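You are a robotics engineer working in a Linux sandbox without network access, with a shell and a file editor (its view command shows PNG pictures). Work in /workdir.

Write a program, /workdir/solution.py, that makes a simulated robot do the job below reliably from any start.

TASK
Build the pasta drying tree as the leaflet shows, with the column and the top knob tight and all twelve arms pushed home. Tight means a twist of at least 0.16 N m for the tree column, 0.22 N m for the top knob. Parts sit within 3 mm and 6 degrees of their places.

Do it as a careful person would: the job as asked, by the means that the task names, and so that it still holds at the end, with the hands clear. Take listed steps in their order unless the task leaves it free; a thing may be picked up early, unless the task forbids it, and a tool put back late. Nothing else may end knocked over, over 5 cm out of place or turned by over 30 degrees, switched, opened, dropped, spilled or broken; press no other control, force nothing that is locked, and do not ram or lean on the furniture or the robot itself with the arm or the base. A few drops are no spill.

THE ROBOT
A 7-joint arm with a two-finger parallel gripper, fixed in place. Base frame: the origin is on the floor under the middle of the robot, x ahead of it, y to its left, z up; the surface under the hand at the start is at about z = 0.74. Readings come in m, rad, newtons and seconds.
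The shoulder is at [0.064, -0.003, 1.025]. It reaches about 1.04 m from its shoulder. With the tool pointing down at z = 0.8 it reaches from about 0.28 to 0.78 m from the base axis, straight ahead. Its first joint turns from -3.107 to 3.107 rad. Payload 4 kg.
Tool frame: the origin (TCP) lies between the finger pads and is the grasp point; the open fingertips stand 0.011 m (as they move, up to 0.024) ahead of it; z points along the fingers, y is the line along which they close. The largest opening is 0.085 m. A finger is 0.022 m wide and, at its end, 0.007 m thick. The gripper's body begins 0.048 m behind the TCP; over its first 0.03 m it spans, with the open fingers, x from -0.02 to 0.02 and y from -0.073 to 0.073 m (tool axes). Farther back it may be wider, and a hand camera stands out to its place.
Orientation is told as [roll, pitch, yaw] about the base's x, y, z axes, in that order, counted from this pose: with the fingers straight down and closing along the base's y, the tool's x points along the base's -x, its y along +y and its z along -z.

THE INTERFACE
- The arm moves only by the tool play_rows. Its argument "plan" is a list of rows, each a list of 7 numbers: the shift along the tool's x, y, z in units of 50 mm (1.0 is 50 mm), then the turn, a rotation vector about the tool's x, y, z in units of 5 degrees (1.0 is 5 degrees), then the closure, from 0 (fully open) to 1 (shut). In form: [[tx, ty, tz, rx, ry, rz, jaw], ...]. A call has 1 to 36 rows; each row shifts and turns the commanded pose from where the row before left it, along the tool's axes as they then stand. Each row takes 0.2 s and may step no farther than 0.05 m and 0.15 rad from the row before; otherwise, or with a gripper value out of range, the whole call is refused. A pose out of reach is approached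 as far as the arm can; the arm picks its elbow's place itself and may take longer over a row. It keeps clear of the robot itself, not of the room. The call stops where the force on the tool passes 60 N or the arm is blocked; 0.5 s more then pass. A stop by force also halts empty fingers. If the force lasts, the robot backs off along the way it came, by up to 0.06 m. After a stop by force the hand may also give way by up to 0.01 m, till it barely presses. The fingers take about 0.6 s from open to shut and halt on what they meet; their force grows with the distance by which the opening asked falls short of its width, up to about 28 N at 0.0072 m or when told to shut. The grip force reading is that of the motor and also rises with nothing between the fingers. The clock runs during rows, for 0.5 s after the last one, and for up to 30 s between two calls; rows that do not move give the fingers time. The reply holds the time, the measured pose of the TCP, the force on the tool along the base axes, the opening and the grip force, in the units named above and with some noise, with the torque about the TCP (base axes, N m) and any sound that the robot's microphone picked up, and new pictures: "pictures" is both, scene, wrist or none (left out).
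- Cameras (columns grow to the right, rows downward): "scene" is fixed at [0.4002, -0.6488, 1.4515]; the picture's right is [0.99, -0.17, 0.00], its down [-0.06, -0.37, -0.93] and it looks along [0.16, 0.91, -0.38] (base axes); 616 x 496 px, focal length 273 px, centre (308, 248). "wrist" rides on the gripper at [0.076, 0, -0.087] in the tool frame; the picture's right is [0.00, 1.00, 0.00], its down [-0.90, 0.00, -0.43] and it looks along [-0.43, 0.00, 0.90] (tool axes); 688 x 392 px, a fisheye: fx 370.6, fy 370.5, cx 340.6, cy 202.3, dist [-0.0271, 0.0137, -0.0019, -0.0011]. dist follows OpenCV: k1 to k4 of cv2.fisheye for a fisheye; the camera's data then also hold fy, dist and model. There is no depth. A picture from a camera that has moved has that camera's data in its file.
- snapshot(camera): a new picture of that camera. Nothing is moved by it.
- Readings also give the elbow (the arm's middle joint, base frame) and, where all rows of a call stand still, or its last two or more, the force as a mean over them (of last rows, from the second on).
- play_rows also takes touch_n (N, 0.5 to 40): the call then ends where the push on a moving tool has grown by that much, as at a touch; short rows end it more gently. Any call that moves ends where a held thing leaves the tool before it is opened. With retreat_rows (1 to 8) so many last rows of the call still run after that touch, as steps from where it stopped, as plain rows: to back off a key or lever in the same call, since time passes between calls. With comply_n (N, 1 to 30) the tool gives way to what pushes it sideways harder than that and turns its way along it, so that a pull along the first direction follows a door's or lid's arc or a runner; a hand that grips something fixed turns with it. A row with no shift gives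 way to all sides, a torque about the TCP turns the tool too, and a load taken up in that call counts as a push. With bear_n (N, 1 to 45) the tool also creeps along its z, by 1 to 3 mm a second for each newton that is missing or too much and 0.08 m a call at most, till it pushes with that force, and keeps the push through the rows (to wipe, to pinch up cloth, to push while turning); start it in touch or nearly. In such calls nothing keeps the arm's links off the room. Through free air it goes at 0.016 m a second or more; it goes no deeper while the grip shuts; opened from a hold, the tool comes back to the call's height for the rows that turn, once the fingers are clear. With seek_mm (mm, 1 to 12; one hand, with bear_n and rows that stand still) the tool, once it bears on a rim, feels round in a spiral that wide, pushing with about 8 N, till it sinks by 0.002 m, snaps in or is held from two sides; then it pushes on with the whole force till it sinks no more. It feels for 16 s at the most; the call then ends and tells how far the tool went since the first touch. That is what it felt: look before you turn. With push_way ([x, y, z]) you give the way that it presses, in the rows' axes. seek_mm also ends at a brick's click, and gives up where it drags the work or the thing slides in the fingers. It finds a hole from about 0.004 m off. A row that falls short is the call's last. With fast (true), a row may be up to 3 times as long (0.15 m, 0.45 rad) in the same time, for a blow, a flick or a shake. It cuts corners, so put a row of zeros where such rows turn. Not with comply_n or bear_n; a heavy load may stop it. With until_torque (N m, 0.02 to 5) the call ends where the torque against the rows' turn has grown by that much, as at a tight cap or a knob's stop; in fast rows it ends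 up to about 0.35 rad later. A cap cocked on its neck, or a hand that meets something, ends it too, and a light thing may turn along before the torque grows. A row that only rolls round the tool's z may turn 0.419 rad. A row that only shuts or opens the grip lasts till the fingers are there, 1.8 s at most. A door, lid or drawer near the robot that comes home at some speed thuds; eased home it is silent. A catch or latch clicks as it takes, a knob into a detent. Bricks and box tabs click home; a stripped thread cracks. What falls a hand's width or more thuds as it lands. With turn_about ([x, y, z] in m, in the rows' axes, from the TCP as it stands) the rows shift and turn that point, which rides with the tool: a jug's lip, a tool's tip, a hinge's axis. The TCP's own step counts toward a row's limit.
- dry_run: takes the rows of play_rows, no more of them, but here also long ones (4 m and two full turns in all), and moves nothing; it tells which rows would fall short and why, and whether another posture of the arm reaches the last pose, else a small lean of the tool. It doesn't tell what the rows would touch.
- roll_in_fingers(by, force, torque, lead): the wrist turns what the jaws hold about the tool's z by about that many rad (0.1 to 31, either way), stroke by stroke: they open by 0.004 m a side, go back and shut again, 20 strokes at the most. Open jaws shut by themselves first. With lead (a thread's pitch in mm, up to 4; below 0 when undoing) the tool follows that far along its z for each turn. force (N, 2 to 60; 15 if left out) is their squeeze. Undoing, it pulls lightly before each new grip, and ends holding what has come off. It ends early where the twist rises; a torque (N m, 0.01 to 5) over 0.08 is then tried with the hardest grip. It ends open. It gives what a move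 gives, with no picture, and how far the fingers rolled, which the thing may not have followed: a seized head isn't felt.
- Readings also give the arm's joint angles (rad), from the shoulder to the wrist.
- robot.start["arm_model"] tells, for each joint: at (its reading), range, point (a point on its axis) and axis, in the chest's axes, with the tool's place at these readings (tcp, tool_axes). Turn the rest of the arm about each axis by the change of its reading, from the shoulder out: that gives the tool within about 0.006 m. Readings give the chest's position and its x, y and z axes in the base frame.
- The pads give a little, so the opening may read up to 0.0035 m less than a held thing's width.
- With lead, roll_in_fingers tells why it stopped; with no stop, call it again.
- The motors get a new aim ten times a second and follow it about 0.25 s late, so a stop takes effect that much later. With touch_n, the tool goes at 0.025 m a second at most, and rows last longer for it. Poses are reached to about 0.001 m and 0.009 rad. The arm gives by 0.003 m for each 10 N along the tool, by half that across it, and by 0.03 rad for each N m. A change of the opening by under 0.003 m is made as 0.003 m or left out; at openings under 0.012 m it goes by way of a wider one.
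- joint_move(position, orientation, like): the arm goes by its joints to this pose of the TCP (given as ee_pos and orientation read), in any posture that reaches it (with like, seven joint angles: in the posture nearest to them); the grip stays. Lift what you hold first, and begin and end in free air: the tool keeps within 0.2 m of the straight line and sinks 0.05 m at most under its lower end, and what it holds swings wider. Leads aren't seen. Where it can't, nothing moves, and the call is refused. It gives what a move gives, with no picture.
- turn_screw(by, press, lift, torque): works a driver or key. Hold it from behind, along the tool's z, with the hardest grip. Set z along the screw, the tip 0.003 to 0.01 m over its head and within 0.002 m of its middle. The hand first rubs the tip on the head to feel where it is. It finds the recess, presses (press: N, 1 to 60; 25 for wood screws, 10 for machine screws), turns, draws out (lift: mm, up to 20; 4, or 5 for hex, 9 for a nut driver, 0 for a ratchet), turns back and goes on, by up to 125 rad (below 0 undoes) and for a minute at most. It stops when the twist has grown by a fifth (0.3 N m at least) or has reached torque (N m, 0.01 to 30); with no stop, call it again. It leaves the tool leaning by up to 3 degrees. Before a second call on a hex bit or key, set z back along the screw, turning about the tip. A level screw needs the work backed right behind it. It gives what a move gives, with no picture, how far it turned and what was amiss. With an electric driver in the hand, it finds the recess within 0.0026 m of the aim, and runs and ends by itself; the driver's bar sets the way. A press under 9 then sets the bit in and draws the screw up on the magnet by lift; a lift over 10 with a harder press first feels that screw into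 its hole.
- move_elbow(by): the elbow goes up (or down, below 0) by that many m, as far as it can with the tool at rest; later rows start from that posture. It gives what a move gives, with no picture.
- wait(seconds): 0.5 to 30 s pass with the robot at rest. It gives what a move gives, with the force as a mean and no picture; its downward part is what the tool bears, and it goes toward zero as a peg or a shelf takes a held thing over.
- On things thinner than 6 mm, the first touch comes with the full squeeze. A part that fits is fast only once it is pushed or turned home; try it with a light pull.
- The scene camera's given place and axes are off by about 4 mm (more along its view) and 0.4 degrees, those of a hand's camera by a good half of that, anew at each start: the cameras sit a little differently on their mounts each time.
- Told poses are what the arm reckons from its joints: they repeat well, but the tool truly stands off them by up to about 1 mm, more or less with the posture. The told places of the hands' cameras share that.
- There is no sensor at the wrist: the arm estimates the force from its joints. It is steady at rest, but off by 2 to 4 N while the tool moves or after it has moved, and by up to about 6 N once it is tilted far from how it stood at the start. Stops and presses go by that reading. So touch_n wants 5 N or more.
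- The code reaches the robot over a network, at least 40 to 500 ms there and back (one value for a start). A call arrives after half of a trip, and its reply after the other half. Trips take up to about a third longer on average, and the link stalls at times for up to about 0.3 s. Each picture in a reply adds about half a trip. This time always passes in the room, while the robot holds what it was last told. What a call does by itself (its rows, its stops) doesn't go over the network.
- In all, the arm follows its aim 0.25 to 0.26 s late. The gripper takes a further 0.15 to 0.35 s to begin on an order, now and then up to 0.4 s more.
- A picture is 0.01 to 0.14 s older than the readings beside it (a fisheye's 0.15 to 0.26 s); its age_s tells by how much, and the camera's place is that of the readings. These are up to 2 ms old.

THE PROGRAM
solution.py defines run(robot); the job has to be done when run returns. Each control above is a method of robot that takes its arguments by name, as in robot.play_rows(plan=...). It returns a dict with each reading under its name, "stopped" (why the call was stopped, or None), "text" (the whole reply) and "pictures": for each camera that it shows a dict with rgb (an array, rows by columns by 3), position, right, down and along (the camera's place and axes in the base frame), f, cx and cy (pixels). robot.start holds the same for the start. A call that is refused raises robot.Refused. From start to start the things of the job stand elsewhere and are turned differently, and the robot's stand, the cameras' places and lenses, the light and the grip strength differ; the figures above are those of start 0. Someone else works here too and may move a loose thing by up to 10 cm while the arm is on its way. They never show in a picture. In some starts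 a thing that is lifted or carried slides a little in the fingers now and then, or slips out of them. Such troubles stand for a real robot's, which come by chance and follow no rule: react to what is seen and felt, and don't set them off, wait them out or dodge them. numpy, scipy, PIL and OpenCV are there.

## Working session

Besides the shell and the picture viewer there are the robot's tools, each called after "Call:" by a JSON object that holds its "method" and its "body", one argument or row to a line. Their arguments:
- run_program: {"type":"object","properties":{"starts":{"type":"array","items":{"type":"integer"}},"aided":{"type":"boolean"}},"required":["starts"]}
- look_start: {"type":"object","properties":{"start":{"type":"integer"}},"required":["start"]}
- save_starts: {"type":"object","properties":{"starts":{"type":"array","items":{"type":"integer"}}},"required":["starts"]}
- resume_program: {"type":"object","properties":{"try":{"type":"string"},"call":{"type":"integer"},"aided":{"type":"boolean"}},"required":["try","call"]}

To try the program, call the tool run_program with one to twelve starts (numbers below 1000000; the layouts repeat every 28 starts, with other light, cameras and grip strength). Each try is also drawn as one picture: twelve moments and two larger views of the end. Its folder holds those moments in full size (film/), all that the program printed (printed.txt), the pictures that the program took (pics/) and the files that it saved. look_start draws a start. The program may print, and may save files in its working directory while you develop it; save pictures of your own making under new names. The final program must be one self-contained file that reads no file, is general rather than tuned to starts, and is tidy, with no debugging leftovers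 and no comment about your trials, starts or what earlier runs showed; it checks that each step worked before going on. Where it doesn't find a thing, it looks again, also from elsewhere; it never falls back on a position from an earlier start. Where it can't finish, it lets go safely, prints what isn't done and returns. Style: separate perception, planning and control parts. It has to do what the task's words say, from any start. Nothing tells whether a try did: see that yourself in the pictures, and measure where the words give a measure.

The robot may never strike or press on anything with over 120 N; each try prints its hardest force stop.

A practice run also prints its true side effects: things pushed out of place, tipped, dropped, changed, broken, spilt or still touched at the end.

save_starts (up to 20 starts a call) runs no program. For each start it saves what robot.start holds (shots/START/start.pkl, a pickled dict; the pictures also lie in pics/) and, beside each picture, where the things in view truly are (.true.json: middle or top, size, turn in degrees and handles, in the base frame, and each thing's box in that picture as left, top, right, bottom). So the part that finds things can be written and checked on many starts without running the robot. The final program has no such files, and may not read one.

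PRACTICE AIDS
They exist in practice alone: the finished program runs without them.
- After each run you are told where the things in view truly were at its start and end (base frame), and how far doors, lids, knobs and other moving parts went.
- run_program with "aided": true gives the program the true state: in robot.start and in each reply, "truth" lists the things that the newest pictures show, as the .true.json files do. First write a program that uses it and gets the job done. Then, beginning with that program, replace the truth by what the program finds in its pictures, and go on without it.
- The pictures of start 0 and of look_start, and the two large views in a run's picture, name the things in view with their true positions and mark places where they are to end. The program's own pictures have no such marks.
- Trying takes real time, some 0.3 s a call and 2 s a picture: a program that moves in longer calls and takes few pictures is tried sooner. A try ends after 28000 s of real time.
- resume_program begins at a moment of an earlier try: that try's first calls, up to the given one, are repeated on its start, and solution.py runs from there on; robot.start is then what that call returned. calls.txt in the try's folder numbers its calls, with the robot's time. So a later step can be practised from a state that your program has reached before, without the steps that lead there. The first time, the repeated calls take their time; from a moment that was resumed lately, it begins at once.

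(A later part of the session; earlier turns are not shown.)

```bash
cd /workdir; cat src/70_looking.py; cat src/60_control.py
```

```text
# ======================================================================================
# Control: looking
# ======================================================================================

class Eyes:
    """Takes the hand camera to where it is needed and keeps the scene up to date."""

    SWEEP_STEP, LEFTMOST, SWEEP_HEIGHT, SAFE_HEIGHT = np.radians(17), np.radians(125), 1.175, 1.04
    SWEEPS = ((0.52, 0.0, 0.0), (0.44, 0.5, 0.35), (0.56, 0.25, -0.3), (0.38, 0.75, 0.0))
    HOLE_CONTRAST, TREE_MOVED, TREE_TURNED = 0.17, 0.0025, np.radians(3)

    def __init__(self, arm, scene, planner):
        self.arm, self.kin, self.scene, self.planner = arm, arm.kin, scene, planner
        self.camera, self.latest = HandCamera(), None
        self.first_bearing, self.bearings, self.sweeps = self.kin.bearing_of(arm.pose.p), [], 0

    def look(self):
        """A view from where the hand is, without what the held part hides."""
        picture = self.arm.picture()
        if self.camera.table_tint is None:
            self.camera.learn_tint([picture])
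        self.latest = View(self.camera, picture, self.arm.opening)
        return self.latest.without([self.arm.load()] if self.arm.held else [])

    def look_from(self, poses, costs, opening=None):
        """A view from the best of the poses that can be reached."""
        spheres = self.arm.spheres(None if self.arm.held else opening)
        poses = self.planner.best_viewpoints(stack(poses), np.array(costs), spheres, self.arm.posture())
        for pose in poses[:2] + poses[3:40:8]:
            with contextlib.suppress(NoWay):
                self.arm.travel(pose, self.scene.obstacles(), opening)
                return self.look()
        raise NoWay("there is no room to look from")

    def look_at(self, point, side, slant, distance, spread=np.pi, aims=((0.35, 0.0),), opening=None):
        """A view of the point, as nearly as there is room from this side, at this slant and from so far."""
        options = list(itertools.product(
            np.arange(-spread, spread + 0.01, np.pi / 12), (0, -0.15, 0.15, -0.35), (0, 0.04, 0.09, 0.16), aims))
        poses = [aimed_at(point, side + a, slant + b, distance + c, *aim) for a, b, c, aim in options]
        return self.look_from(poses, [abs(a) + 1.5 * abs(b) + 5 * c for a, b, c, _ in options], opening)

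    def look_down_on(self, point, turn, distance):
        """A view from straight above, with the camera on this side as seen from the robot."""
        options = list(itertools.product(np.radians(np.arange(-150, 151, 15)), (0.3, 0.15, 0.45), (0, 0.05, 0.12, 0.2)))
        poses = [aimed_at(point, self.kin.bearing_of(point) + a, 0.0, distance + c, b) for a, b, c in options]
        return self.look_from(poses, [abs(a - turn) + abs(b - 0.3) + 8 * c for a, b, c in options], MAX_OPENING)

    def look_across(self, part):
        """Two views of a part on the table, one from either side of it; flatter ones if it lies far off."""
        across, aims = bearing(part.pose.axis) + np.pi / 2, ((0.3, 0.0), (0.3, 0.4), (0.3, -0.4))
        slant = 0.4 + 0.5 * ramp(self.kin.range_of(part.middle), 0.83, 0.9)
        return [self.look_at(part.middle, across + turn, slant, 0.22, aims=aims, opening=MAX_OPENING / 2)
                for turn in (0, np.pi)]

    # ---- the table

    def station(self, at, distance, twist, height):
        return holding(CAMERA_PLACE, at_height(self.kin.shoulder + distance * heading(at), height),
                       tool_axes(at - np.pi / 2 + twist))

    def first_sweep(self):
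        """Views along an arc over the table: to the left, then to the right, as far as the table goes."""
        arm, pictures = self.arm, {}
        arm.move(Pose(at_height(arm.pose.p, max(arm.pose.p[2], self.SAFE_HEIGHT + 0.06)), arm.pose.R))
        distance, _, twist = self.SWEEPS[0]
        for steps, ahead in ((range(8), (0.45, 2.0)), (range(-1, -8, -1), (-1.0, 0.08))):
            for at in np.minimum(self.first_bearing + self.SWEEP_STEP * np.array(steps), self.LEFTMOST):
                try:
                    arm.travel(self.station(at, distance, twist, self.SWEEP_HEIGHT), [Wall(self.SAFE_HEIGHT * UP, UP)])
                except NoWay:
                    break
                view = self.look()
                pictures[at] = view.picture
                seen = wrap(self.kin.bearing_of(table_points([view], self.kin.shoulder)) - at)
                if np.sum((seen > ahead[0]) & (seen < ahead[1])) < 200 or at == self.LEFTMOST:
                    break
        if not pictures:
            raise Trouble("there is no way to look over the table")
        self.bearings = list(pictures)
        self.camera.learn_tint(pictures.values())
        return [View(self.camera, picture, MAX_OPENING) for picture in pictures.values()]

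    def sweep(self):
        """Views along the arc again, each time from somewhere else."""
        self.sweeps += 1
        distance, phase, twist = self.SWEEPS[self.sweeps % len(self.SWEEPS)]
        height = max([self.SWEEP_HEIGHT] + [part.reversed().p[2] + 0.14 for part in self.scene.mounted])
        bearings, views = np.minimum(np.sort(self.bearings) + (phase - 0.5) * self.SWEEP_STEP, self.LEFTMOST), []
        options = list(itertools.product((0, 0.06), (0, 0.05)))
        for at in bearings[::1 if self.kin.bearing_of(self.arm.pose.p) < bearings.mean() else -1]:
            with contextlib.suppress(NoWay):
                poses = [self.station(at, distance - less, twist, height + rise) for less, rise in options]
                views.append(self.look_from(poses, [8 * (less + rise) for less, rise in options], MAX_OPENING))
        if not views:
            raise Trouble("there is no way to look over the table")
        return views

    def survey(self):
        """Finds the table and all that is on it, and the camera's mounting error."""
        scene, views = self.scene, self.first_sweep()
        scene.table = find_table(views, scene.shoulder)
        scene.leaflet = find_leaflet(views, scene.table)
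        scene.racks = find_racks([view.without(scene.screens()) for view in views], scene.table)
        finder = Finder(views, scene)
        bases = finder.standing(BASE)
        if not (bases and finder.standing(COLUMN)):
            views += self.sweep()
        self.calibrate(bases[:1] + finder.standing(HUB)[:3], views)
        self.take_stock(views)
        views += [self.look_down_on(scene.base.middle, turn, distance)
                  for turn, distance in ((-2.2, 0.33), (-1.6, 0.22), (0.0, 0.22), (1.6, 0.22), (2.2, 0.33))]
        self.calibrate([scene.base] + scene.of_kind(HUB) + scene.of_kind(SPACER), views)
        self.take_stock(views)

    def calibrate(self, parts, views):
        fit = OutlineFit(parts, [sliding(0.01)] * len(parts), views, calibrate=True)
        fit.run(0.012)
        fit.run(0.004)

    def take_stock(self, views):
        """Finds the racks, the base, the tree on it and the parts that are still loose."""
        scene = self.scene
        scene.racks = find_racks([view.without(scene.screens()) for view in views], scene.table) or scene.racks
        bases = Finder(views, replace(scene, mounted=[])).standing(BASE, 0.35 if scene.mounted else 0.6)
        if not scene.mounted:
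            if not bases:
                raise Lost("the base was not found")
            scene.base = bases[0]
        else:
            moved = bases and level_distance(bases[0].middle, scene.base.middle) > 0.004
            if moved:
                scene.move_tree(bases[0].middle - scene.base.middle)
            self.check_tree()
            if any(moved or not arm.support for arm in scene.built(ARM)):
                self.inspect_arms()
        scene.loose = []
        for kind, count in KIT.items():
            if left := count - len(scene.built(kind)) - bool(self.arm.held and self.arm.held.kind is kind):
                scene.loose += sorted(Finder(views, scene).all_of(kind, left), key=scene.trust, reverse=True)[:left]
        trace("stock", ' '.join(f"{part.kind.name[0]}{part.support:.2f}" + ('' if part.plumb or part.kind is ARM else f'{part.middle.round(3)}{part.pose.axis.round(2)}') for part in scene.loose))

    # ---- single parts

    def refit(self, part, views):
        """A better estimate of a loose part, which takes its place in the scene."""
        views = [view.without([thing for thing in self.scene.mounted if thing.middle[2] > part.middle[2]])
                 for view in views]
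        guess = part
        if part.kind is KNOB or not (part.plumb or part.kind is ARM):
            guess = likeliest_rest(part, views, self.scene.ground(part.core().mean(0)))
        if guess.plumb:
            shift = sighted(guess, views, 0.5)
            better = None if shift is None else replace(guess, pose=guess.pose.shifted(shift))
        else:
            better = seen_lying(guess, views)
        if better is None or better.support < 0.4 or part.kind is ARM and self.scene.is_rail(better):
            self.scene.misses.append(part.middle)
            raise Lost(f"the {part.kind.name} is no longer where it was seen")
        trace("refit", part.kind.name, better.support, (better.middle - part.middle) * 1e3, better.middle)
        self.scene.loose[self.scene.loose.index(part)] = better
        return better

    def hole_turn(self, hub, views):
        """The turn that brings the hub's x onto one of its holes, or None if they are not seen."""
        turn, contrast = hole_yaw(hub, views)
        trace("   yaw", np.degrees(turn), contrast, np.degrees(bearing(hub.pose.R[:, 0]) + turn) % 90)
        return turn if contrast > self.HOLE_CONTRAST else None

    def check_held(self):
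        """Takes the pose of the part in the hand from the latest view; it has to sit about as it was taken."""
        arm, expected = self.arm, self.arm.load()
        sitting = expected.kind is ARM and sitting_in_hand(expected, arm.pose, self.latest, self.scene.woodwork())
        found = sitting or seen_in_hand(expected, arm.pose, self.latest)
        trace("held", found.kind.name, support(expected, [self.latest]), found.support, "foot",
              expected.pose.local(found.pose.p) @ expected.pose.R.T @ arm.pose.R * 1e3, "tip",
              np.degrees(turn_vector(found.pose.R @ expected.pose.R.T) @ arm.pose.R[:, 1]), arm.opening * 1e3)
        if sitting or found.support > 0.33:
            arm.held = Held(found.kind, found.pose.inverse() @ arm.pose)
        slipped = not sitting if found.kind is ARM else arm.load().pose.gap(expected.pose)[0] > 0.007
        if slipped or not arm.grips(found.kind):
            raise BadGrip(f"the {found.kind.name} has shifted in the fingers")

    # ---- the tree

    def past_arms(self, view):
        """The view without the arms that may hide a part of the trunk."""
        towards = unit(at_height(view.pose.p - self.scene.base.pose.p, 0))
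        return view.without([arm for arm in self.scene.built(ARM) if arm.pose.axis @ towards > -0.35])

    def track(self, part, view):
        """Shifts the tree to where the view shows this part of it; returns how far, infinite if it is not seen."""
        shift = sighted(part, [self.past_arms(view)], 0.45, 0.7)
        if shift is None:
            return np.inf
        self.scene.move_tree(shift)
        return np.linalg.norm(shift)

    def trunk(self):
        """What is known to stand on the axis of the tree, as one part."""
        parts = [part for part in self.scene.built(COLUMN, HUB, SPACER) if part.support]
        return stacked(parts) if parts else self.scene.base

    def check_tree(self):
        """Looks from two sides for where the tree stands, for its last part and for the holes of its hubs.

        Returns whether the holes of all hubs were seen.
        """
        scene, hubs, last = self.scene, self.scene.built(HUB), self.scene.built(COLUMN, HUB, SPACER, KNOB)[-1]
        point = scene.on_axis(min(last.pose.p[2], stack_height(1)) + 0.014 + 0.04 * (last.kind is COLUMN))
        views = [self.look_at(point, bearing(self.arm.pose.world(CAMERA_PLACE) - point), 1.0, 0.21)]
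        views.append(self.look_at(point, bearing(views[0].pose.p - point) - np.copysign(1.3, self.arm.posture()[5]),
                                  1.0, 0.21))
        views = [self.past_arms(view) for view in views]
        shift = sighted(self.trunk(), views, 0.5)
        if shift is None:
            raise Lost("the tree is no longer where it was seen")
        scene.move_tree(shift)
        trace("tree", shift * 1e3, scene.base.pose.p)
        if not last.support:
            last.support = float(sighted(last, views, 0.33) is not None)
            scene.mounted = [part for part in scene.mounted if part is not last or last.support]
        turns = {hub: turn for hub in scene.built(HUB) if (turn := self.hole_turn(hub, views)) is not None}
        self.turn_hubs(turns)
        return len(turns) == len(hubs)

    def turn_hubs(self, turns):
        """Takes over measured turns of hubs; hubs that the knob locks can only turn with the whole tree."""
        common = np.median(list(turns.values())) if turns and self.scene.built(KNOB) else 0.0
        common *= abs(common) > self.TREE_TURNED
        self.scene.move_tree(turn=common)
        for hub, turn in turns.items():
            hub.pose = hub.pose @ spin(turn - common)

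    def confirm(self, part):
        """Checks that a part that was put on the axis of the tree is there."""
        if not part.support:
            view = self.look()
            part.support = float(sighted(part, [view], 0.4) is not None)
            if not part.support or self.track(self.trunk(), view) > self.TREE_MOVED:
                self.check_tree()
        if not part.support:
            raise Lost(f"the {part.kind.name} is not on the tree")

    def sight_post(self, post, in_doubt):
        """Looks past the held part at the base or the rod below; returns whether the hand had to go elsewhere."""
        view = self.look()
        self.check_held()
        moved = self.track(post, view.without(self.scene.built(HUB, SPACER)))
        if post.kind is BASE and moved == np.inf:
            raise Lost("the base is no longer where it was seen")
        if post.kind is BASE or moved <= self.TREE_MOVED and not in_doubt:
            return False
        self.check_tree()
        return True

    def measure_hole(self, hub, way):
        """Looks past the held arm at the hole that faces this way; returns its pose as it is seen."""
        aims = list(itertools.product((0.55, 0.35), (-0.3, 0.3)))
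        self.look_at(hub.middle + HUB.radius * way, bearing(way), 0.92, 0.22, np.pi / 4, aims)
        self.check_held()
        view = self.past_arms(self.latest.without([self.arm.load()]))
        if self.track(self.trunk(), view) > self.TREE_MOVED:
            self.check_tree()
        offset = hole_offset(hub, max(hole_poses(hub.pose), key=lambda hole: hole.axis @ way).axis, view)
        if offset is None:
            self.check_tree()
        turn, rise = offset or (0.0, 0.0)
        hole = max(self.scene.free_holes(hub), key=lambda hole: hole.axis @ way)
        if abs(turn) > self.TREE_TURNED:
            self.scene.move_tree(turn=turn)
        return hole.turned(hub.middle, turn * UP).shifted(rise * UP)

    def hanging_in(self, hole, views):
        """The arm that the views show in this hole, or None."""
        core = self.scene.built(HUB, SPACER, KNOB)
        arm = seen_in_hole(hole, [view.without(core) for view in views])
        trace("   hanging", arm.support, self.scene.protrusion(arm) * 1e3, np.degrees(np.arcsin(-arm.pose.axis[2])),
              np.degrees(wrap(bearing(arm.pose.axis) - bearing(hole.axis))))
        return arm if arm.support > 0.3 else None

    def inspect_arms(self):
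        """Looks down on all four sides of the tree and takes the arms as they are seen in their holes."""
        scene, hubs = self.scene, self.scene.built(HUB)
        views = [self.look_down_on(hole.advanced(0.11).p, wrap(self.arm.posture()[5]), 0.27)
                 for hole in hole_poses(hubs[1].pose)]
        shift = sighted(self.trunk(), [self.past_arms(view.without(scene.built(KNOB))) for view in views], 0.4)
        if shift is not None:
            scene.move_tree(shift)
        arms = [self.hanging_in(hole, views) for hub in hubs for hole in hole_poses(hub.pose)]
        scene.mounted = scene.built(COLUMN, HUB, SPACER, KNOB) + [arm for arm in arms if arm]


# ======================================================================================
# Control: rows for the arm and the fingers
# ======================================================================================

class Arm:
    """Turns poses and paths into rows, and keeps the latest readings and what is in the hand."""

    SHIFT_UNIT, TURN_UNIT, MAX_ROWS = 0.05, np.radians(5), 36

    def __init__(self, robot):
        self.robot = robot
        self.kin = Kinematics(robot.start)
        self.closure, self.held = 0.0, None
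        self.read(robot.start)
        self.aim = self.pose

    def read(self, reply):
        self.reply = reply
        self.pose = Pose(np.array(reply["ee_pos"]),
                         Rotation.from_euler("xyz", reply["orientation"]).as_matrix() @ TOOL_DOWN)
        self.opening = reply["width"]
        self.force = np.array(reply.get("mean force", reply["force"]))

    def call(self, control, **arguments):
        try:
            self.read(getattr(self.robot, control)(**arguments))
        except self.robot.Refused as refusal:
            raise Trouble(f"the robot refused {control}: {refusal}") from refusal
        return self.reply["stopped"]

    def posture(self):
        """The elbow-up posture for the present pose, on the winding that the wrist really has."""
        q = self.kin.inverse(self.pose)
        roll = self.reply["joint angles"][6]
        q[5] = roll + wrap(q[5] - roll)
        return q

    def load(self):
        return self.held.part(self.pose)

    def spheres(self, opening=None):
        """Spheres round the hand, opened to this width if that is wider, and round what it holds."""
        hand = hand_spheres(max(self.opening, opening or 0.0))
        return np.vstack([hand, self.held.spheres()]) if self.held else hand

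    def grips(self, kind):
        """Whether the fingers are as far apart as a part of this kind is wide."""
        return -0.005 < self.opening - kind.grip_width < 0.0022

    def play(self, poses, **options):
        """Steps the commanded pose through the poses; returns why it stopped early, or None."""
        poses = self.line(self.aim, poses[0], 0.049, 0.148) + poses[1:]
        for first in range(0, len(poses), self.MAX_ROWS):
            aims = [self.aim, *poses[first:first + self.MAX_ROWS]]
            rows = [np.r_[one.local(other.p) / self.SHIFT_UNIT, turn_vector(one.R.T @ other.R) / self.TURN_UNIT,
                          self.closure].tolist() for one, other in itertools.pairwise(aims)]
            stop = self.call("play_rows", plan=rows, **options)
            shift, turn = aims[-1].gap(self.pose)
            stop = stop or (FELL_SHORT if shift > 0.015 or turn > 0.05 else None)
            self.aim = self.pose if stop else aims[-1]
            if self.held and (self.opening < 0.004 or "left the tool" in (stop or "")):
                kind, self.held = self.held.kind, None
                raise Lost(f"the {kind.name} has left the fingers")
            if stop:
                return stop
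        return None

    def line(self, start, goal, step=0.04, turn=0.13):
        """Poses along the straight line, at most one step apart."""
        shift, angle = start.gap(goal)
        count = int(max(1, np.ceil(shift / step), np.ceil(angle / turn)))
        return [start.towards(goal, (i + 1) / count) for i in range(count)]

    def push(self, goal, step=0.003, **options):
        """Goes straight towards a goal at which something may be in the way."""
        return self.play(self.line(self.aim, goal, step) + [goal], **options)

    def move(self, goal, step=0.02):
        """Goes straight to a goal through free air."""
        if stop := self.play(self.line(self.aim, goal, step) + [goal]):
            raise Trouble(f"a straight move was stopped: {stop}")
        self.settle()

    def settle(self):
        """In free air, takes the measured pose as a hint of where the commanded one really is."""
        self.aim = self.aim.towards(self.pose, 0.6)

    def travel(self, goal, obstacles, opening=None):
        """Goes to the goal round the obstacles.

        Empty fingers take on the opening on the way, or at the goal if the start is too narrow for that.
        """
        opening = None if self.held else opening
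        if self.kin.margin(self.kin.inverse(goal)) < -0.06:
            raise NoWay("a pose is out of reach")
        self.face_forwards(obstacles)
        narrow = self.kin.gaps(self.posture()[None], self.spheres(opening), obstacles)[0] < 0.002
        self.route(goal, obstacles, None if narrow else opening)
        if opening and narrow:
            trace("   opens late")
            self.grip(opening)

    def route(self, goal, obstacles, opening=None):
        """Plans and follows a path to the goal, and anew from where the arm falls short.

        A held arm, which swings far out if it slips, gets more room.
        """
        spheres, wary = self.spheres(opening), self.held and self.held.kind is ARM
        for _ in range(3):
            self.keep_elbow_up()
            legs = RoadMap(self.kin, self.posture(), self.kin.inverse(goal), spheres, obstacles).legs(wary)
            if legs is None:
                raise NoWay("there is no clear path to a pose")
            if opening:
                self.closure = self.closure_for(opening)
            stop = self.follow(self.paced(legs, goal), obstacles)
            if stop not in (None, FELL_SHORT):
                raise Lost(f"something is in the robot's way ({stop})")
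            if self.pose.gap(goal)[0] < 0.008 and stop is None:
                return
        raise NoWay("the arm fell short of a pose")

    def face_forwards(self, obstacles):
        """Turns the first joint round if it faces away from the hand, where it would soon come to its end.

        That is done with the upper arm upright, so that the hand stays where it is.
        """
        q, joints = self.posture(), self.reply["joint angles"]
        if abs(joints[0] - q[0]) > 1.8 and abs(joints[1]) > 0.2:
            q[1:5] = 0.0, 1.35, 0.0, np.pi - 1.35
            self.route(self.kin.forward(q)[2], obstacles)
            self.call("move_elbow", by=0.3)
            trace("   facing", np.array(self.reply["joint angles"]) * 100, self.pose.p * 1e3)
            self.call("joint_move", position=self.reply["ee_pos"], orientation=self.reply["orientation"],
                      like=np.insert(q, 2, 0.0).tolist())
            trace("   faced", np.array(self.reply["joint angles"]) * 100, self.pose.p * 1e3)
            self.aim = self.pose

    def follow(self, poses, obstacles):
        """Plays a path; where the arm's links pass near something, in short stretches with the elbow kept up."""
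        postures = self.kin.inverse(stack(poses))
        tight = self.kin.link_clearance(postures, obstacles).min() < 0.045
        for stretch in np.array_split(np.arange(len(poses)), -(-len(poses) // 7) if tight else 1):
            if stop := self.play([poses[i] for i in stretch]):
                return stop
            self.settle()
            self.keep_elbow_up(self.kin.ELBOW_PLAY if tight else 0.08)
        return None

    def paced(self, legs, goal):
        """Row poses along dense legs, with a rest at each corner and at half speed where the elbow passes the mast."""
        poses = []
        for leg in legs:
            shifts = np.linalg.norm(np.diff(leg.p, axis=0), axis=1) / 0.04
            turns = np.linalg.norm(turn_vector(leg.R[1:] @ np.swapaxes(leg.R[:-1], 1, 2)), axis=1) / 0.13
            by_mast = self.kin.swing(self.kin.inverse(leg[1:])) > 0.1
            effort = np.r_[0, np.cumsum(np.maximum(shifts, turns) * (1 + by_mast))]
            for mark in np.linspace(0, effort[-1], int(np.ceil(effort[-1])) + 1)[1:]:
                index = np.interp(mark, effort, np.arange(len(effort)))
                low = min(int(index), len(effort) - 2)
                pose = leg[low].towards(leg[low + 1], index - low)
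                poses += self.line(poses[-1] if poses else self.aim, pose, 0.049, 0.148)
            poses += poses[-1:]
        return poses[:-1] + self.line(poses[-1] if poses else self.aim, goal) + [goal]

    def keep_elbow_up(self, slack=0.08):
        """Paths are planned for the elbow at its highest, but it drifts aside as the arm moves."""
        if np.linalg.norm(self.kin.forward(self.posture())[0] - self.reply["elbow"]) > slack:
            self.call("move_elbow", by=0.3)
            self.settle()

    @staticmethod
    def closure_for(opening):
        return float(np.clip(1 - opening / MAX_OPENING, 0, 1))

    def grip(self, opening):
        self.closure = self.closure_for(opening)
        self.play([self.aim])

    def roll(self, angle, torque):
        """Rolls what is between the fingers clockwise down a thread; returns how far, and why it stopped or None."""
        stop = self.call("roll_in_fingers", by=angle, force=20, torque=torque, lead=1000 * THREAD_PITCH)
        self.aim, self.closure = self.pose, self.closure_for(self.opening)
        trace("rolled", angle, torque, self.reply["fingers rolled"], stop, self.pose.p)
        return self.reply["fingers rolled"], stop

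    def picture(self):
        """A picture of the hand camera, taken once the arm is at rest."""
        self.play([self.aim], pictures="wrist")
        return self.reply["pictures"]["wrist"]
```

```bash
cd /workdir; ls runs/075_start622 runs/075_start622/pics | head -30; grep -n "STEP checking" -A40 runs/075_start622/trace.txt | cut -c1-200; echo; grep -n -E "STEP (stagger|setting the knob|screwing the knob|making)|yaw|TROUBLE" runs/075_start626/trace.txt | cut -c1-200 | head -80
```

```text
runs/075_start622:
calls.pkl
calls.txt
film
film.png
pics
printed.txt
solution.py
states.pkl
trace.txt

runs/075_start622/pics:
000_scene.json
000_scene.png
000_wrist.json
000_wrist.png
003_wrist.json
003_wrist.png
006_wrist.json
006_wrist.png
008_wrist.json
008_wrist.png
011_wrist.json
011_wrist.png
013_wrist.json
013_wrist.png
016_wrist.json
016_wrist.png
019_wrist.json
019_wrist.png
406:[514 1292s c57] STEP checking that all arms are home
407-[522 1304s c58]    sighted tree 0.73 [-0.6 -0.4  0.5]
408-[522 1304s c58]    sighted tree 0.77 [ 0.7  1.3 -0.9]
409-[522 1304s c58]    sighted tree 0.84 [-0.6  0.3  0.1]
410-[522 1304s c58]    sighted tree 0.87 [-0.5  0.6 -0.8]
411-[522 1304s c58]    hanging 0.78 0.22 3.86 -1.29
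412-[522 1304s c58]    hanging 0.86 -1.04 3.64 -2.54
413-[522 1304s c58]    hanging 0.84 1.22 3.81 4.04
414-[522 1304s c58]    hanging 0.90 1.55 4.13 2.23
415-[522 1304s c58]    hanging 0.89 1.82 4.48 -4.01
416-[522 1304s c58]    hanging 0.95 -0.71 3.71 -1.79
417-[522 1304s c58]    hanging 0.84 0.88 2.60 0.74
418-[522 1304s c58]    hanging 0.92 0.93 4.33 -3.37
419-[522 1304s c58]    hanging 0.84 -0.83 3.68 1.28
420-[522 1304s c58]    hanging 0.92 0.38 3.88 0.66
421-[522 1304s c58]    hanging 0.91 0.15 2.83 -0.08
422-[522 1304s c58]    hanging 0.92 -0.46 3.38 0.67

32:[82 316s c29]    yaw -23.44 0.40 51.56
39:[96 347s c29]    yaw -1.22 0.49 88.78
57:[117 399s c31]    yaw -42.79 0.33 32.21
59:[121 407s c31] TROUBLE the hub has left the fingers
63:[143 444s c32]    yaw -0.03 0.40 88.76
70:[148 465s c39]    yaw -31.39 0.32 43.61
76:[158 490s c40]    yaw -0.04 0.48 88.72
82:[169 513s c40]    yaw 41.13 0.00 69.89
99:[186 550s c41]    yaw -14.97 0.39 60.03
106:[199 575s c41]    yaw 0.47 0.49 59.23
110:[201 583s c42] TROUBLE the spacer is no longer where it was seen
114:[224 628s c43]    yaw -0.32 0.47 88.40
115:[224 628s c43]    yaw -1.19 0.53 27.57
116:[224 628s c43]    yaw -0.32 0.52 58.91
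120:[226 641s c51] TROUBLE the spacer is no longer where it was seen
124:[248 682s c52]    yaw -0.08 0.48 88.32
125:[248 682s c52]    yaw 0.41 0.47 27.97
126:[248 682s c52]    yaw 0.47 0.53 59.38
130:[250 695s c60] TROUBLE the spacer is no longer where it was seen
134:[273 738s c61]    yaw 0.22 0.45 88.54
135:[273 738s c61]    yaw -0.18 0.50 27.79
136:[273 738s c61]    yaw -0.52 0.48 58.86
140:[275 752s c69] TROUBLE the spacer is no longer where it was seen
144:[297 793s c70]    yaw -0.09 0.43 88.46
145:[297 793s c70]    yaw 0.21 0.48 28.00
146:[297 793s c70]    yaw 0.05 0.49 58.92
159:[315 834s c78] STEP staggering the hubs
163:[319 840s c78]    yaw 0.19 0.51 88.65
164:[319 840s c78]    yaw -0.46 0.50 27.54
165:[319 840s c78]    yaw 0.39 0.51 59.31
166:[319 840s c78] STEP setting the knob on the rod
178:[331 864s c80]    yaw -0.07 0.46 88.58
179:[331 864s c80]    yaw -0.11 0.42 27.43
180:[331 864s c80]    yaw -28.04 0.00 31.27
185:[338 875s c80] STEP screwing the knob tight
196:[353 1094s c80]    yaw 2.51 0.46 1.09
197:[353 1094s c80]    yaw 1.36 0.49 28.78
198:[353 1094s c80]    yaw -4.41 0.42 54.90
199:[353 1094s c80] STEP making room at the arms
451:[645 1617s c101] TROUBLE the fingers closed to 0 mm and not on the arm
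455:[669 1664s c102]    yaw -42.11 0.01 48.98
456:[669 1664s c102]    yaw -39.19 0.02 79.59
457:[669 1664s c102]    yaw -43.61 0.04 11.29
465:[709 1748s c110]    yaw -35.65 0.01 55.44
466:[709 1748s c110]    yaw -44.76 0.02 74.02
467:[709 1748s c110]    yaw -41.10 0.04 13.80
```

```bash
cd /workdir; cat src/20_views.py
```

```text
# ======================================================================================
# Perception: pictures and colours
# ======================================================================================

def tints(rgb):
    """Yellowness and redness as logarithms of channel ratios, and the brightness."""
    logs = np.log(rgb + 4.0)
    return logs[..., 1] - logs[..., 2], logs[..., 0] - logs[..., 1], rgb.mean(-1)


class HandCamera:
    """What holds for all pictures of the hand camera: its mounting error and its colour cast."""

    def __init__(self):
        self.mount = upright(np.zeros(3))
        self.table_tint = None

    def learn_tint(self, pictures):
        """Takes the colour of the table, the bluest large thing in view, as the reference."""
        pixels = np.vstack([cv2.blur(p["rgb"], (3, 3))[::3, ::3].reshape(-1, 3) for p in pictures])
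        yellow, red, light = tints(pixels[pixels.max(1) < 250].astype(np.float32))
        warmth = np.where(light > 85, yellow + red, np.nan)
        table = warmth < np.nanpercentile(warmth, 12) + 0.09
        self.table_tint = float(np.median(yellow[table])), float(np.median(red[table]))


class View:
    """A picture of the hand camera, with the maps of its colours; these are packed as integers to save memory."""

    def __init__(self, camera, picture, opening):
        self.camera, self.picture = camera, picture
        self.told = Pose(np.array(picture["position"], float),
                         np.array([picture[name] for name in ("right", "down", "along")], float).T)
        self.focal = picture["f"]
        maps = {**self.classify(), "usable": self.beside_fingers(opening)}
        self.scales = {name: np.float32(max(np.abs(values).max(), 1) / 30000) for name, values in maps.items()}
        self.maps = {name: np.round(values / self.scales[name]).astype(np.int16) for name, values in maps.items()}

    @property
    def pose(self):
        return self.told @ self.camera.mount

    def classify(self):
        rgb = cv2.GaussianBlur(self.picture["rgb"].astype(np.float32), (0, 0), 0.6)
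        yellow, red, light = tints(rgb)
        yellow, red = yellow - self.camera.table_tint[0], red - self.camera.table_tint[1]
        warm, green, shade = yellow + red, (yellow - red) / 2, ramp(light, 75, 45)
        pink = cv2.GaussianBlur(red - yellow, (0, 0), 0.6)
        wood = ramp(yellow, 0.2, 0.3) * ramp(red, 0.52, 0.46) * ramp(red, 0.0, 0.08) * ramp(light, 40, 60)
        brown = ramp(red + 0.2 * shade, 0.38, 0.48) * ramp(yellow + 0.1 * shade, 0.18, 0.28) * ramp(light, 190, 160)
        return {
            "table": ramp(warm, 0.17, 0.11) * ramp(green, 0.055, 0.035) * ramp(light, 50, 70),
            "white": ramp(warm, 0.10, 0.16) * ramp(yellow, 0.30, 0.22) * ramp(light, 120, 160),
            "wood": wood,
            "lit wood": wood * light * np.exp(3 * (pink + 0.25)),
            "pink": pink,
            "brown": brown,
            "timber": np.maximum(wood, brown),
            "green": ramp(red, -0.05, -0.13) * ramp(yellow, 0.08, 0.16),
            "light": light,
            "rgb": rgb,
            "look": np.dstack([yellow, red, 0.35 * np.log(light + 20)]),
        }

    def beside_fingers(self, opening):
        """1 for the pixels that the fingers and their links do not hide."""
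        mask = np.ones(self.picture["rgb"].shape[:2], np.float32)
        tip, inner = fingertip_reach(opening), opening / 2
        axes = about(1, -0.445) @ about(2, np.pi / 2)
        camera = Pose(CAMERA_PLACE, axes) @ self.camera.mount
        pad = (0.012, (-0.0015, 0.009), (0.001, -0.04))
        back = (0.012, (0.0, 0.015), (-0.017, -0.04))
        joint = (0.02, (0.001, 0.017), (-0.037, -0.06))
        link = (0.02, (0.001, 0.033), (-0.047, -0.06))
        knuckle = (0.02, (0.001, 0.05), (-0.057, -0.066))
        for side, (depth, across, along) in itertools.product((-1, 1), (pad, back, joint, link, knuckle)):
            corners = np.array(list(itertools.product((-depth, 0, depth), across, along))) + (0, inner, tip)
            pixels = self.pixels(camera.local(corners * (1, side, 1)))
            cv2.fillConvexPoly(mask, cv2.convexHull(np.round(pixels).astype(np.int32)), 0.0)
        mask[[0, -1]] = mask[:, [0, -1]] = 0
        return mask

    def without(self, shapes):
        """This view with the pixels that the shapes take up marked as unusable."""
        other, mask = copy.copy(self), self.maps["usable"].copy()
        for points in itertools.chain(*(shape.hulls() for shape in shapes)):
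            cv2.fillConvexPoly(mask, cv2.convexHull(np.round(self.project(points)).astype(np.int32)), 0.0)
        other.maps = {**self.maps, "usable": mask}
        return other

    def pixels(self, local):
        """Where points in the camera's axes show in the fisheye picture."""
        p = self.picture
        off = np.maximum(np.hypot(local[..., 0], local[..., 1]), 1e-9)
        angle = np.minimum(np.arctan2(off, local[..., 2]), 1.4)
        scale = angle * np.polyval([*p["dist"][::-1], 1.0], angle ** 2) / off
        return np.stack([p["cx"] + p["f"] * scale * local[..., 0], p["cy"] + p["fy"] * scale * local[..., 1]], -1)

    def project(self, pts):
        return self.pixels(self.pose.local(pts)).astype(np.float32)

    def read(self, name, pixels):
        """A map's values at a two-dimensional array of pixels; 0 outside the picture."""
        return self.scales[name] * cv2.remap(self.maps[name], pixels, None, cv2.INTER_LINEAR)

    def shows(self, pts):
        return self.read("usable", self.project(np.reshape(pts, (1, -1, 3))))[0] > 0.99


# ======================================================================================
# Perception: fitting the outlines of parts
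# ======================================================================================

def silhouette(kind, eye):
    """Points on the outline of a part seen from eye, and the outward directions; in its frame."""
    profile = np.array([(kind.profile[0][0], 0), *kind.profile, (kind.profile[-1][0], 0)])
    steps = np.diff(profile, axis=0)
    faces = unit(np.c_[steps[:, 0], -steps[:, 1]])
    round_ = heading(np.linspace(0, 2 * np.pi, max(28, int(kind.radius / 0.0007)), endpoint=False))
    points, outward = [], []
    for (height, radius), before, after in zip(profile[1:-1], faces, faces[1:]):
        rim = radius * round_ + height * UP
        one, two = (face[0] * round_ + face[1] * UP for face in (before, after))
        across = unit(np.cross(np.cross(UP, round_), eye - rim))
        on_edge = dot(one, eye - rim) * dot(two, eye - rim) < 0
        points.append(rim[on_edge])
        outward.append((across * np.sign(dot(across, one + two))[:, None])[on_edge])
    for start, step, (out, up) in zip(profile[1:-2], steps[1:-1], faces[1:-1]):
        count = int(np.hypot(*step) / max(0.002, kind.length / 70))
        height, radius = (start + np.outer((np.arange(count) + 0.5) / max(count, 1), step)).T
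        cosine = (radius - up / out * (eye[2] - height)) / max(np.hypot(eye[0], eye[1]), 1e-6)
        real = np.abs(cosine) < 1
        for side in (-1, 1):
            radial = heading(bearing(eye) + side * np.arccos(cosine[real]))
            points.append(radius[real, None] * radial + height[real, None] * UP)
            outward.append(out * radial + up * UP)
    points, outward = np.vstack(points), np.vstack(outward)
    free = ~ray_meets(kind, eye, points + 0.0007 * outward)
    return points[free], outward[free]


def ray_meets(kind, eye, through):
    """Whether the rays from eye through these points meet the part; in its frame."""
    heights, radii = np.array(kind.profile).T
    ray = through - eye
    nearest = -(ray[:, :2] @ eye[:2]) / np.maximum(dot(ray[:, :2], ray[:, :2]), 1e-12)
    rise = np.where(np.abs(ray[:, 2:]) < 1e-9, 1e-9, ray[:, 2:])
    probes = eye + np.c_[nearest, (heights - eye[2]) / rise][..., None] * ray[:, None]
    within = np.abs(probes[..., 2] - (heights[0] + heights[-1]) / 2) <= np.ptp(heights) / 2 + 1e-6
    return np.any(within & (np.hypot(probes[..., 0], probes[..., 1]) < np.interp(probes[..., 2], heights, radii)), 1)


@dataclass
class Edges:
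    """Outline points of a part in one view, and how many pixels further out an edge was found."""
    view: View
    points: np.ndarray
    outward: np.ndarray
    offset: np.ndarray
    strength: np.ndarray

    @property
    def pixel_size(self):
        return np.linalg.norm(self.points - self.view.pose.p, axis=1) / self.view.focal

    @property
    def hits(self):
        """For each point, how well it lies on an edge."""
        return self.strength * ramp(np.abs(self.offset) - 0.0004 / self.pixel_size, 1.6, 0.9)


def find_edges(part, view, window):
    """Looks for the part's edge within window of where its outline should be; None if out of view."""
    eye = view.pose.p
    points, outward = silhouette(part.kind, part.pose.local(eye))
    points, outward = part.pose.world(points), outward @ part.pose.R.T
    shown = view.shows(points) if len(points) else []
    if np.sum(shown) < 8:
        return None
    points, outward = points[shown], outward[shown]
    size = np.linalg.norm(points - eye, axis=1) / view.focal
    reach = max(2.5, window / np.median(size))
    steps = np.arange(-np.ceil(reach) - 3, np.ceil(reach) + 3.1, 0.5)
    pixels = view.project(points[:, None] + steps[:, None] * (size[:, None] * outward)[:, None])
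    look, rgb, own, usable = (view.read(name, pixels) for name in ("look", "rgb", part.kind.colour, "usable"))
    change, slope = (np.linalg.norm(values[:, 7:-3] - values[:, 3:-7], axis=-1) for values in (look, rgb))
    inside, outside = np.maximum(own[:, :-10], own[:, 2:-8]), own[:, 10:]
    change *= 1 - 0.5 * outside
    if part.kind is ARM:    # against a rack an arm may show by nothing but its pinker hue
        pink = view.read("pink", pixels)
        fading = np.clip(1.2 * (pink[:, :-10] - pink[:, 7:-3]), 0, 0.1) * outside * own[:, 7:-3]
        change, slope = np.maximum(change, fading), np.maximum(slope, 600 * fading)
    response = change * inside * (usable[:, :-10] * usable[:, 10:] > 0.99)
    steps = steps[5:-5]
    best = np.clip(np.argmax(response * np.exp(-0.6 * (steps / reach) ** 2), 1), 1, len(steps) - 2)
    rows, near = np.arange(len(points))[:, None], np.clip(best[:, None] + np.arange(-4, 5), 0, len(steps) - 1)
    peak = slope[rows, near]
    peak = np.maximum(peak - 0.6 * peak.max(1, keepdims=True), 1e-9)
    offset = dot(peak, steps[near]) / peak.sum(1)
    return Edges(view, points, outward, offset, ramp(response[rows[:, 0], best], 0.015, 0.06))


def stretch_support(part, views, bounds, least_points):
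    """The share of the outline that lies on edges: in all, and in each well-seen stretch between the bounds."""
    found = [edges for view in views if (edges := find_edges(part, view, 0)) is not None]
    if not found:
        return 0.0, []
    hits = np.concatenate([edges.hits for edges in found])
    stretch = np.digitize(part.pose.local(np.vstack([edges.points for edges in found]))[:, 2], bounds)
    well_seen = [i for i, least in enumerate(least_points) if np.sum(stretch == i) >= least]
    return hits.mean(), [hits[stretch == i].mean() for i in well_seen]


def support(part, views):
    """The share of the outline that lies on edges; an arm also needs some in each of its stretches."""
    whole, stretches = stretch_support(part, views, (0.002, 0.03, 0.13, 0.158), (6, 16, 16, 16, 6))
    return float(min(whole, 0.25 + min(stretches, default=0.0)) if part.kind is ARM else whole)


def freedom(shifts=(), turns=()):
    """The ways in which a fit may move a thing: columns of (shift, turn), each one deviation long."""
    return np.array([[*s, 0, 0, 0] for s in shifts] + [[0, 0, 0, *t] for t in turns], float).reshape(-1, 6).T


def sliding(deviation):
    return freedom(deviation * np.eye(3)[:2])


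def floating(part, shift, tilt):
    return freedom(np.diag(np.broadcast_to(shift, 3)), np.broadcast_to(tilt, 2)[:, None] * part.pose.R.T[:2])


class OutlineFit:
    """Moves parts, and on request the camera's mount, until their outlines lie on edges."""

    MOUNT_FREEDOM = freedom(np.diag((0.002, 0.002, 0.006)), 0.004 * np.eye(3))
    EDGE_NOISE, INDEPENDENT_POINTS = 0.5, 12

    def __init__(self, parts, freedoms, views, calibrate=False):
        self.parts, self.views, self.camera = parts, views, views[0].camera
        self.freedoms = list(freedoms) + [self.MOUNT_FREEDOM if calibrate else freedom()]
        ends = np.cumsum([0] + [f.shape[1] for f in self.freedoms])
        self.slots = [slice(a, b) for a, b in zip(ends, ends[1:])]
        self.moved = np.zeros(ends[-1] + len(parts))
        self.swell = ends[-1]

    def run(self, window):
        for scale in (1, 0.7, 0.4, 0.2, 0, 0):
            found = [(i, edges) for i, part in enumerate(self.parts) for view in self.views
                     if (edges := find_edges(part, view, scale * window)) is not None]
            if not found:
                break
            self.apply(self.solve(found, scale * window))
        for part in self.parts:
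            part.support = support(part, self.views)

    def solve(self, found, window):
        """The robust least-squares step, in deviations, towards the edges."""
        rows, offsets, weights, spreads = [], [], [], []
        for i, edges in found:
            eye, count = edges.view.pose, len(edges.points)
            slope = edges.outward / edges.pixel_size[:, None]
            by_part = np.c_[slope, np.cross(edges.points - self.parts[i].middle, slope)]
            by_camera = -np.c_[slope @ eye.R, np.cross(edges.points - eye.p, slope) @ eye.R]
            row = np.zeros((count, len(self.moved)))
            row[:, self.slots[i]] = by_part @ self.freedoms[i]
            row[:, self.slots[-1]] = by_camera @ self.freedoms[-1]
            row[:, self.swell + i] = self.EDGE_NOISE
            rows.append(row)
            offsets.append(edges.offset - self.EDGE_NOISE * self.moved[self.swell + i])
            weights.append(edges.strength * min(1, self.INDEPENDENT_POINTS / count) / self.EDGE_NOISE ** 2)
            spreads.append(np.maximum(0.8, 0.4 * window / edges.pixel_size))
        rows, offsets, weights, spreads = map(np.concatenate, (rows, offsets, weights, spreads))
        step = np.zeros(len(self.moved))
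        for slack in (3, 2, 1, 1, 1):
            weighted = rows.T * (weights / (1 + ((offsets - rows @ step) / (slack * spreads)) ** 2) ** 2)
            step = np.linalg.solve(weighted @ rows + np.eye(len(step)), weighted @ offsets - self.moved)
        return step

    def apply(self, step):
        self.moved += step
        twists = [f @ step[slot] for f, slot in zip(self.freedoms, self.slots)]
        for part, twist in zip(self.parts, twists):
            part.pose = part.pose.turned(part.middle, twist[3:]).shifted(twist[:3])
        self.camera.mount = self.camera.mount @ Pose(twists[-1][:3], turn_matrix(twists[-1][3:]))


def fitted(part, ways, views, window):
    """A copy of the part, fitted to the views."""
    part = replace(part)
    OutlineFit([part], [ways], views).run(window)
    return part


def anywhere(deviation):
    return freedom(np.diag((deviation, deviation, 0.5 * deviation)))


def sighted(part, views, least, trust=0.9):
    """The level shift of an upright part that the views show, or None if none shows it near its place.

    A view from the side is only believed across its line of sight.
    """
    weights, pulls = [], []
    for view in views:
        found = fitted(part, anywhere(0.003), [view], 0.006)
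        shift, sight = found.pose.p - part.pose.p, unit(part.middle - view.pose.p)
        trace("   sighted", part.kind.name, found.support, np.array([shift @ unit(np.cross(UP, sight)), shift @ sight, shift[2]]) * 1e3)
        if found.support >= least and np.linalg.norm(shift) < 0.008:
            across = unit(np.cross(UP, sight))
            onward = np.cross(across, UP)
            weights.append(np.outer(across, across) + sight[2] ** 8 * np.outer(onward, onward))
            pulls.append(weights[-1] @ (shift - sight * shift[2] / min(sight[2], -0.5)))
    return np.linalg.solve(sum(weights) + (1 / trust - 1) * np.eye(3), sum(pulls)) if weights else None


def hinged(part, hinge, shifts, turns):
    """The freedom of a part to shift, and to turn about a point."""
    turns = np.array(turns)
    return np.c_[freedom(shifts), np.c_[np.cross(turns, part.middle - hinge), turns].T]


def best_fit(guesses, ways, views, window, good):
    """The fit of the first guess, unless that is not good and the fit of another one is clearly better."""
    best = None
    for guess in guesses:
        found = fitted(guess, ways(guess), views, window)
        if best is None or found.support > best.support + 0.1:
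            best = found
        if best.support >= good:
            break
    return best


def lengthwise_shift(arm, views, reach=0.08, step=0.002):
    """How far to slide an arm along itself onto the stretch that has its colour and its side edges."""
    marks = np.arange(-reach, ARM.length + reach, step)
    bar = Part(replace(ARM, profile=((marks[0], ARM.radius), (marks[-1], ARM.radius))), arm.pose)
    core, evidence = arm.pose.world(np.outer(marks, UP)), np.zeros(len(marks))
    for view in views:
        evidence -= 2 * view.shows(core) * (1 - view.read("wood", view.project(core[None]))[0])
        if edges := find_edges(bar, view, 0):
            np.add.at(evidence, np.argmin(np.abs(arm.pose.local(edges.points)[:, 2:] - marks), 1), edges.hits - 0.3)
    totals = np.convolve(evidence, np.ones(round(ARM.length / step)), "valid")
    shifts = marks[:len(totals)]
    return shifts[np.argmax(totals - 60 * np.abs(shifts))]


def fitted_lengthwise(part, ways, views):
    """A fitted copy of the part; an arm whose sides fit but not its ends is tried further along as well."""
    first = fitted(part, ways(part), views, 0.006)
    if part.kind is ARM and 0.24 < first.support < 0.7 and abs(shift := lengthwise_shift(first, views)) > 0.004:
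        second = fitted(replace(first, pose=first.pose.advanced(shift)), ways(first), views, 0.005)
        return second if second.support > first.support - 0.15 else first
    return first


def between_pads(part, tool, tipping):
    """The freedom of a held part: it may sit aside with the pads, and have slid or tipped between them."""
    side, across, forward = tool.R.T
    pads, axis = tool.advanced(PAD_CENTRE).p, part.pose.axis
    if part.kind is not ARM:
        return hinged(part, pads, [0.001 * across, 0.002 * side, 0.002 * forward], [tipping * across])
    normal = np.cross(across, axis)
    shifts = [0.001 * across, 0.002 * axis, (0.0014 + 0.008 * tipping) * normal]
    return hinged(part, pads, shifts, [tipping * across, 0.005 * normal])


def slipped(part, tool, slide, tip):
    """A held part after it has slid along its axis and tipped about the line between the pads."""
    pose = part.pose.turned(tool.advanced(PAD_CENTRE).p, tip * tool.R[:, 1])
    return replace(part, pose=pose.advanced(slide))


def arm_in_hand(arm, tool, view):
    """A held arm as the view shows it, however far it has slipped; a slide needs to be seen clearly."""
    guesses = [slipped(arm, tool, 0.0, tip) for tip in (0.0, -0.4, 0.4)]
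    lines = [fitted(guess, between_pads(guess, tool, 0.2), [view], 0.005) for guess in guesses]
    slid = [slipped(line, tool, lengthwise_shift(line, [view]), 0.0) for line in lines]
    return best_fit(lines + slid, lambda guess: between_pads(guess, tool, 0.1), [view], 0.004, 0.8)


def seen_in_hand(part, tool, view):
    """A held part as the view shows it; small changes in its distance are not believed."""
    if part.kind is ARM:
        return arm_in_hand(part, tool, view)
    reach, tips = (0.036, (0.0,)) if part.kind is COLUMN else (0.015, (0.0, -0.12, 0.12))
    guesses = [slipped(part, tool, -slide, tip) for slide in np.arange(0, reach, 0.007) for tip in tips]
    found = best_fit(guesses, lambda guess: between_pads(guess, tool, 0.01), [view], 0.005, 0.4)
    sight = unit(part.pose.advanced(0.012).p - view.pose.p)
    found.pose = found.pose.shifted(-sight * np.clip((found.pose.p - part.pose.p) @ sight, -0.002, 0.002))
    return found


def sitting_in_hand(arm, tool, view, woodwork):
    """The held arm as the view shows it, or None if its colour or its edges are not about where they should be.

    Edges in front of other woodwork are left out.
    """
    plain = view.without(woodwork)
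    found = fitted(arm, between_pads(arm, tool, 0.02), [plain], 0.005)
    core = found.pose.world(np.outer(np.arange(0.004, ARM.length - 0.003, 0.001), UP))
    lit = view.shows(core) & (np.linalg.norm(core - tool.advanced(PAD_CENTRE).p, axis=1) > 0.03)
    gaps = np.sum(lit & (view.read("wood", view.project(core[None]))[0] < 0.5))
    _, stretches = stretch_support(found, [plain], (0.002, 0.158), (6, 16, 6))
    trace("   sitting", gaps, np.array(stretches) * 100, arm.pose.local(found.pose.p) * 1e3)
    sits = gaps <= 4 and min(stretches, default=1.0) > 0.35 and np.linalg.norm(found.pose.p - arm.pose.p) < 0.007
    return found if sits else None


def seen_in_hole(hole, views):
    """The arm that hangs in a hole, given by the pose of a level arm that is fully in; it may stand out."""
    way, side = hole.axis, np.cross(UP, hole.axis)
    guesses = [hanging(hole, 0.0, swing) for swing in (0, -0.05, 0.05, -0.1, 0.1, -0.15, 0.15)]
    guesses += [hanging(hole, out, swing) for out in (0.004, 0.007, 0.009) for swing in (0, -0.06, 0.06)]
    shifts, turns = [0.003 * way, 0.001 * side, 0.0007 * UP], [0.03 * UP, 0.012 * side]
    return best_fit(guesses, lambda guess: hinged(guess, mouth_of(hole), shifts, turns), views, 0.005, 0.85)


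def laid_down(arm, views):
    """The arm laid level on one of the usual rests, if that fits the views about as well as its own pose."""
    rests = TABLE_Z + np.array([ARM.radius, ARM.radius + RACK_FLOOR, RACK_HEIGHT])
    ends = np.maximum([arm.pose.p[2], arm.reversed().p[2]], rests[0])
    rest = rests[np.argmin(np.abs(rests - ends.mean()))]
    if np.abs(ends - rest).max() < 0.004:
        pose = holding(ARM.length / 2 * UP, at_height(arm.middle, rest), axes_along(at_height(arm.pose.axis, 0)))
        level = fitted(Part(ARM, pose), freedom(0.003 * np.eye(3)[:2], [0.03 * UP]), views, 0.003)
        if level.support > arm.support - 0.15:
            return level
    one, other = at_height(arm.pose.p, ends[0]), at_height(arm.reversed().p, ends[1])
    return replace(arm, pose=Pose(one, axes_along(other - one)))


def likeliest_rest(part, views, ground):
    """The part as it is, upright on this point of the ground, or lying there: whichever fits the views best."""
    def ways(guess):
        return anywhere(0.003) if guess.plumb else floating(guess, (0.005, 0.005, 0.003), 0.12)

    guesses = [part, Part(part.kind, upright(ground), part.support)]
    guesses += [lying(part.kind, ground, yaw) for yaw in np.arange(16) * np.pi / 8]
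    fits = [fitted(guess, ways(guess), views, 0.006) for guess in guesses]
    best = np.argmax([fit.support + 0.12 * guess.plumb + 0.02 * (guess is part) for guess, fit in zip(guesses, fits)])
    trace("   rests", best, np.array([fit.support for fit in fits]) * 100)
    rest = guesses[best] if guesses[best].plumb else fits[best]
    return turned_to_bore(rest, views) if part.kind is KNOB else rest


def turned_to_bore(knob, views):
    """The knob turned about its ball, on which it can rest, if the views show the dark mouth of its bore elsewhere."""
    yaws, tilts = np.radians(np.mgrid[0:360:5, 75:181:5]).reshape(2, -1)
    poses = holding(KNOB_CENTRE * UP, knob.pose.advanced(KNOB_CENTRE).p, about(2, yaws) @ about(1, tilts))
    ring, darkness = heading(np.arange(8) * np.pi / 4), 0.0
    for view in views:
        mouth, rim = (view.project(carried(poses, radius * ring)) for radius in (0.0015, 0.0075))
        shown = (dot(poses.axis, unit(poses.p - view.pose.p)) > 0.3) & (view.read("green", rim).min(1) > 0.5)
        darkness += shown * ramp(view.read("light", mouth).max(1) / (view.read("light", rim).min(1) + 1), 1, 0)
    pose = poses[np.argmax(darkness)]
    trace("   bore", darkness.max(), pose.axis * 100)
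    return replace(knob, pose=pose) if darkness.max() > 0.35 and pose.axis @ knob.pose.axis < 0.95 else knob


def seen_lying(part, views):
    """A lying part as the views show it."""
    found = fitted_lengthwise(part, lambda guess: floating(guess, (0.005, 0.005, 0.003), 0.04), views)
    return laid_down(found, views) if part.kind is ARM else found


def hole_contrast(hub, view, angles, rise=0.0, width=0.3):
    """How much darker it is just inside than just outside the rims of holes at these angles round a hub.

    Also returns how well the view shows each of these places.
    """
    around, rings = np.linspace(0, 2 * np.pi, 24, endpoint=False), []
    for radius in HOLE_RADIUS * np.array([1 - width, 1 + width]):
        side = HUB.radius * heading(angles[:, None] + np.arcsin(radius * np.cos(around) / HUB.radius))
        pixels = view.project(hub.pose.world(side + (HUB.length / 2 + rise + radius * np.sin(around))[:, None] * UP))
        rings.append((np.log(view.read("light", pixels) + 6), view.read("usable", pixels) > 0.99))
    shown = rings[0][1] & rings[1][1]
    contrast = (np.clip(rings[1][0] - rings[0][0], -0.6, 0.6) * shown).sum(1) / (shown.sum(1) + 1e-9)
    facing = dot(heading(angles), unit(hub.pose.local(view.pose.p) - HUB.radius * heading(angles)))
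    return contrast, ramp(facing, 0.15, 0.8) * ramp(shown.mean(1), 0.6, 1.0)


def summit(score):
    """Weights that pick out the top of a score."""
    return np.maximum(score - 0.8 * score.max(), 1e-12)


def hole_yaw(hub, views):
    """The turn about the hub's axis that brings its x onto a side hole, and the holes' contrast."""
    angles = np.radians(np.arange(0, 360, 0.5))
    total, weight = np.zeros(len(angles)), np.zeros(len(angles))
    for view in views:
        seen_there = fitted(hub, anywhere(0.0015), [view], 0.003)
        contrast, seen = hole_contrast(seen_there, view, angles, width=0.15)
        total, weight = total + seen * contrast, weight + seen
    contrast = total.reshape(4, -1).sum(0) / (weight.reshape(4, -1).sum(0) + 0.2)
    return float(np.angle(summit(contrast) @ np.exp(4j * angles[:len(contrast)])) / 4), float(contrast.max())


def hole_offset(hub, way, view):
    """By what turn round the hub and what rise the hole that faces this way is off its place, or None."""
    turns, rises = np.radians(np.arange(-12, 12.1, 0.5)), np.arange(-0.004, 0.0041, 0.0004)
    angles = bearing(way @ hub.pose.R) + turns
    contrast, seen = np.array([hole_contrast(hub, view, angles, rise, 0.12) for rise in rises]).transpose(1, 0, 2)
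    best = np.unravel_index(np.argmax(contrast * (seen > 0)), contrast.shape)
    trace("   hole", contrast[best], seen[best], np.degrees(turns[best[1]]), rises[best[0]] * 1e3)
    if contrast[best] < 0.2 or seen[best] < 0.4:
        return None
    weights = summit(contrast * (seen > 0))
    return np.average(turns, weights=weights.sum(0)), np.average(rises, weights=weights.sum(1))
```

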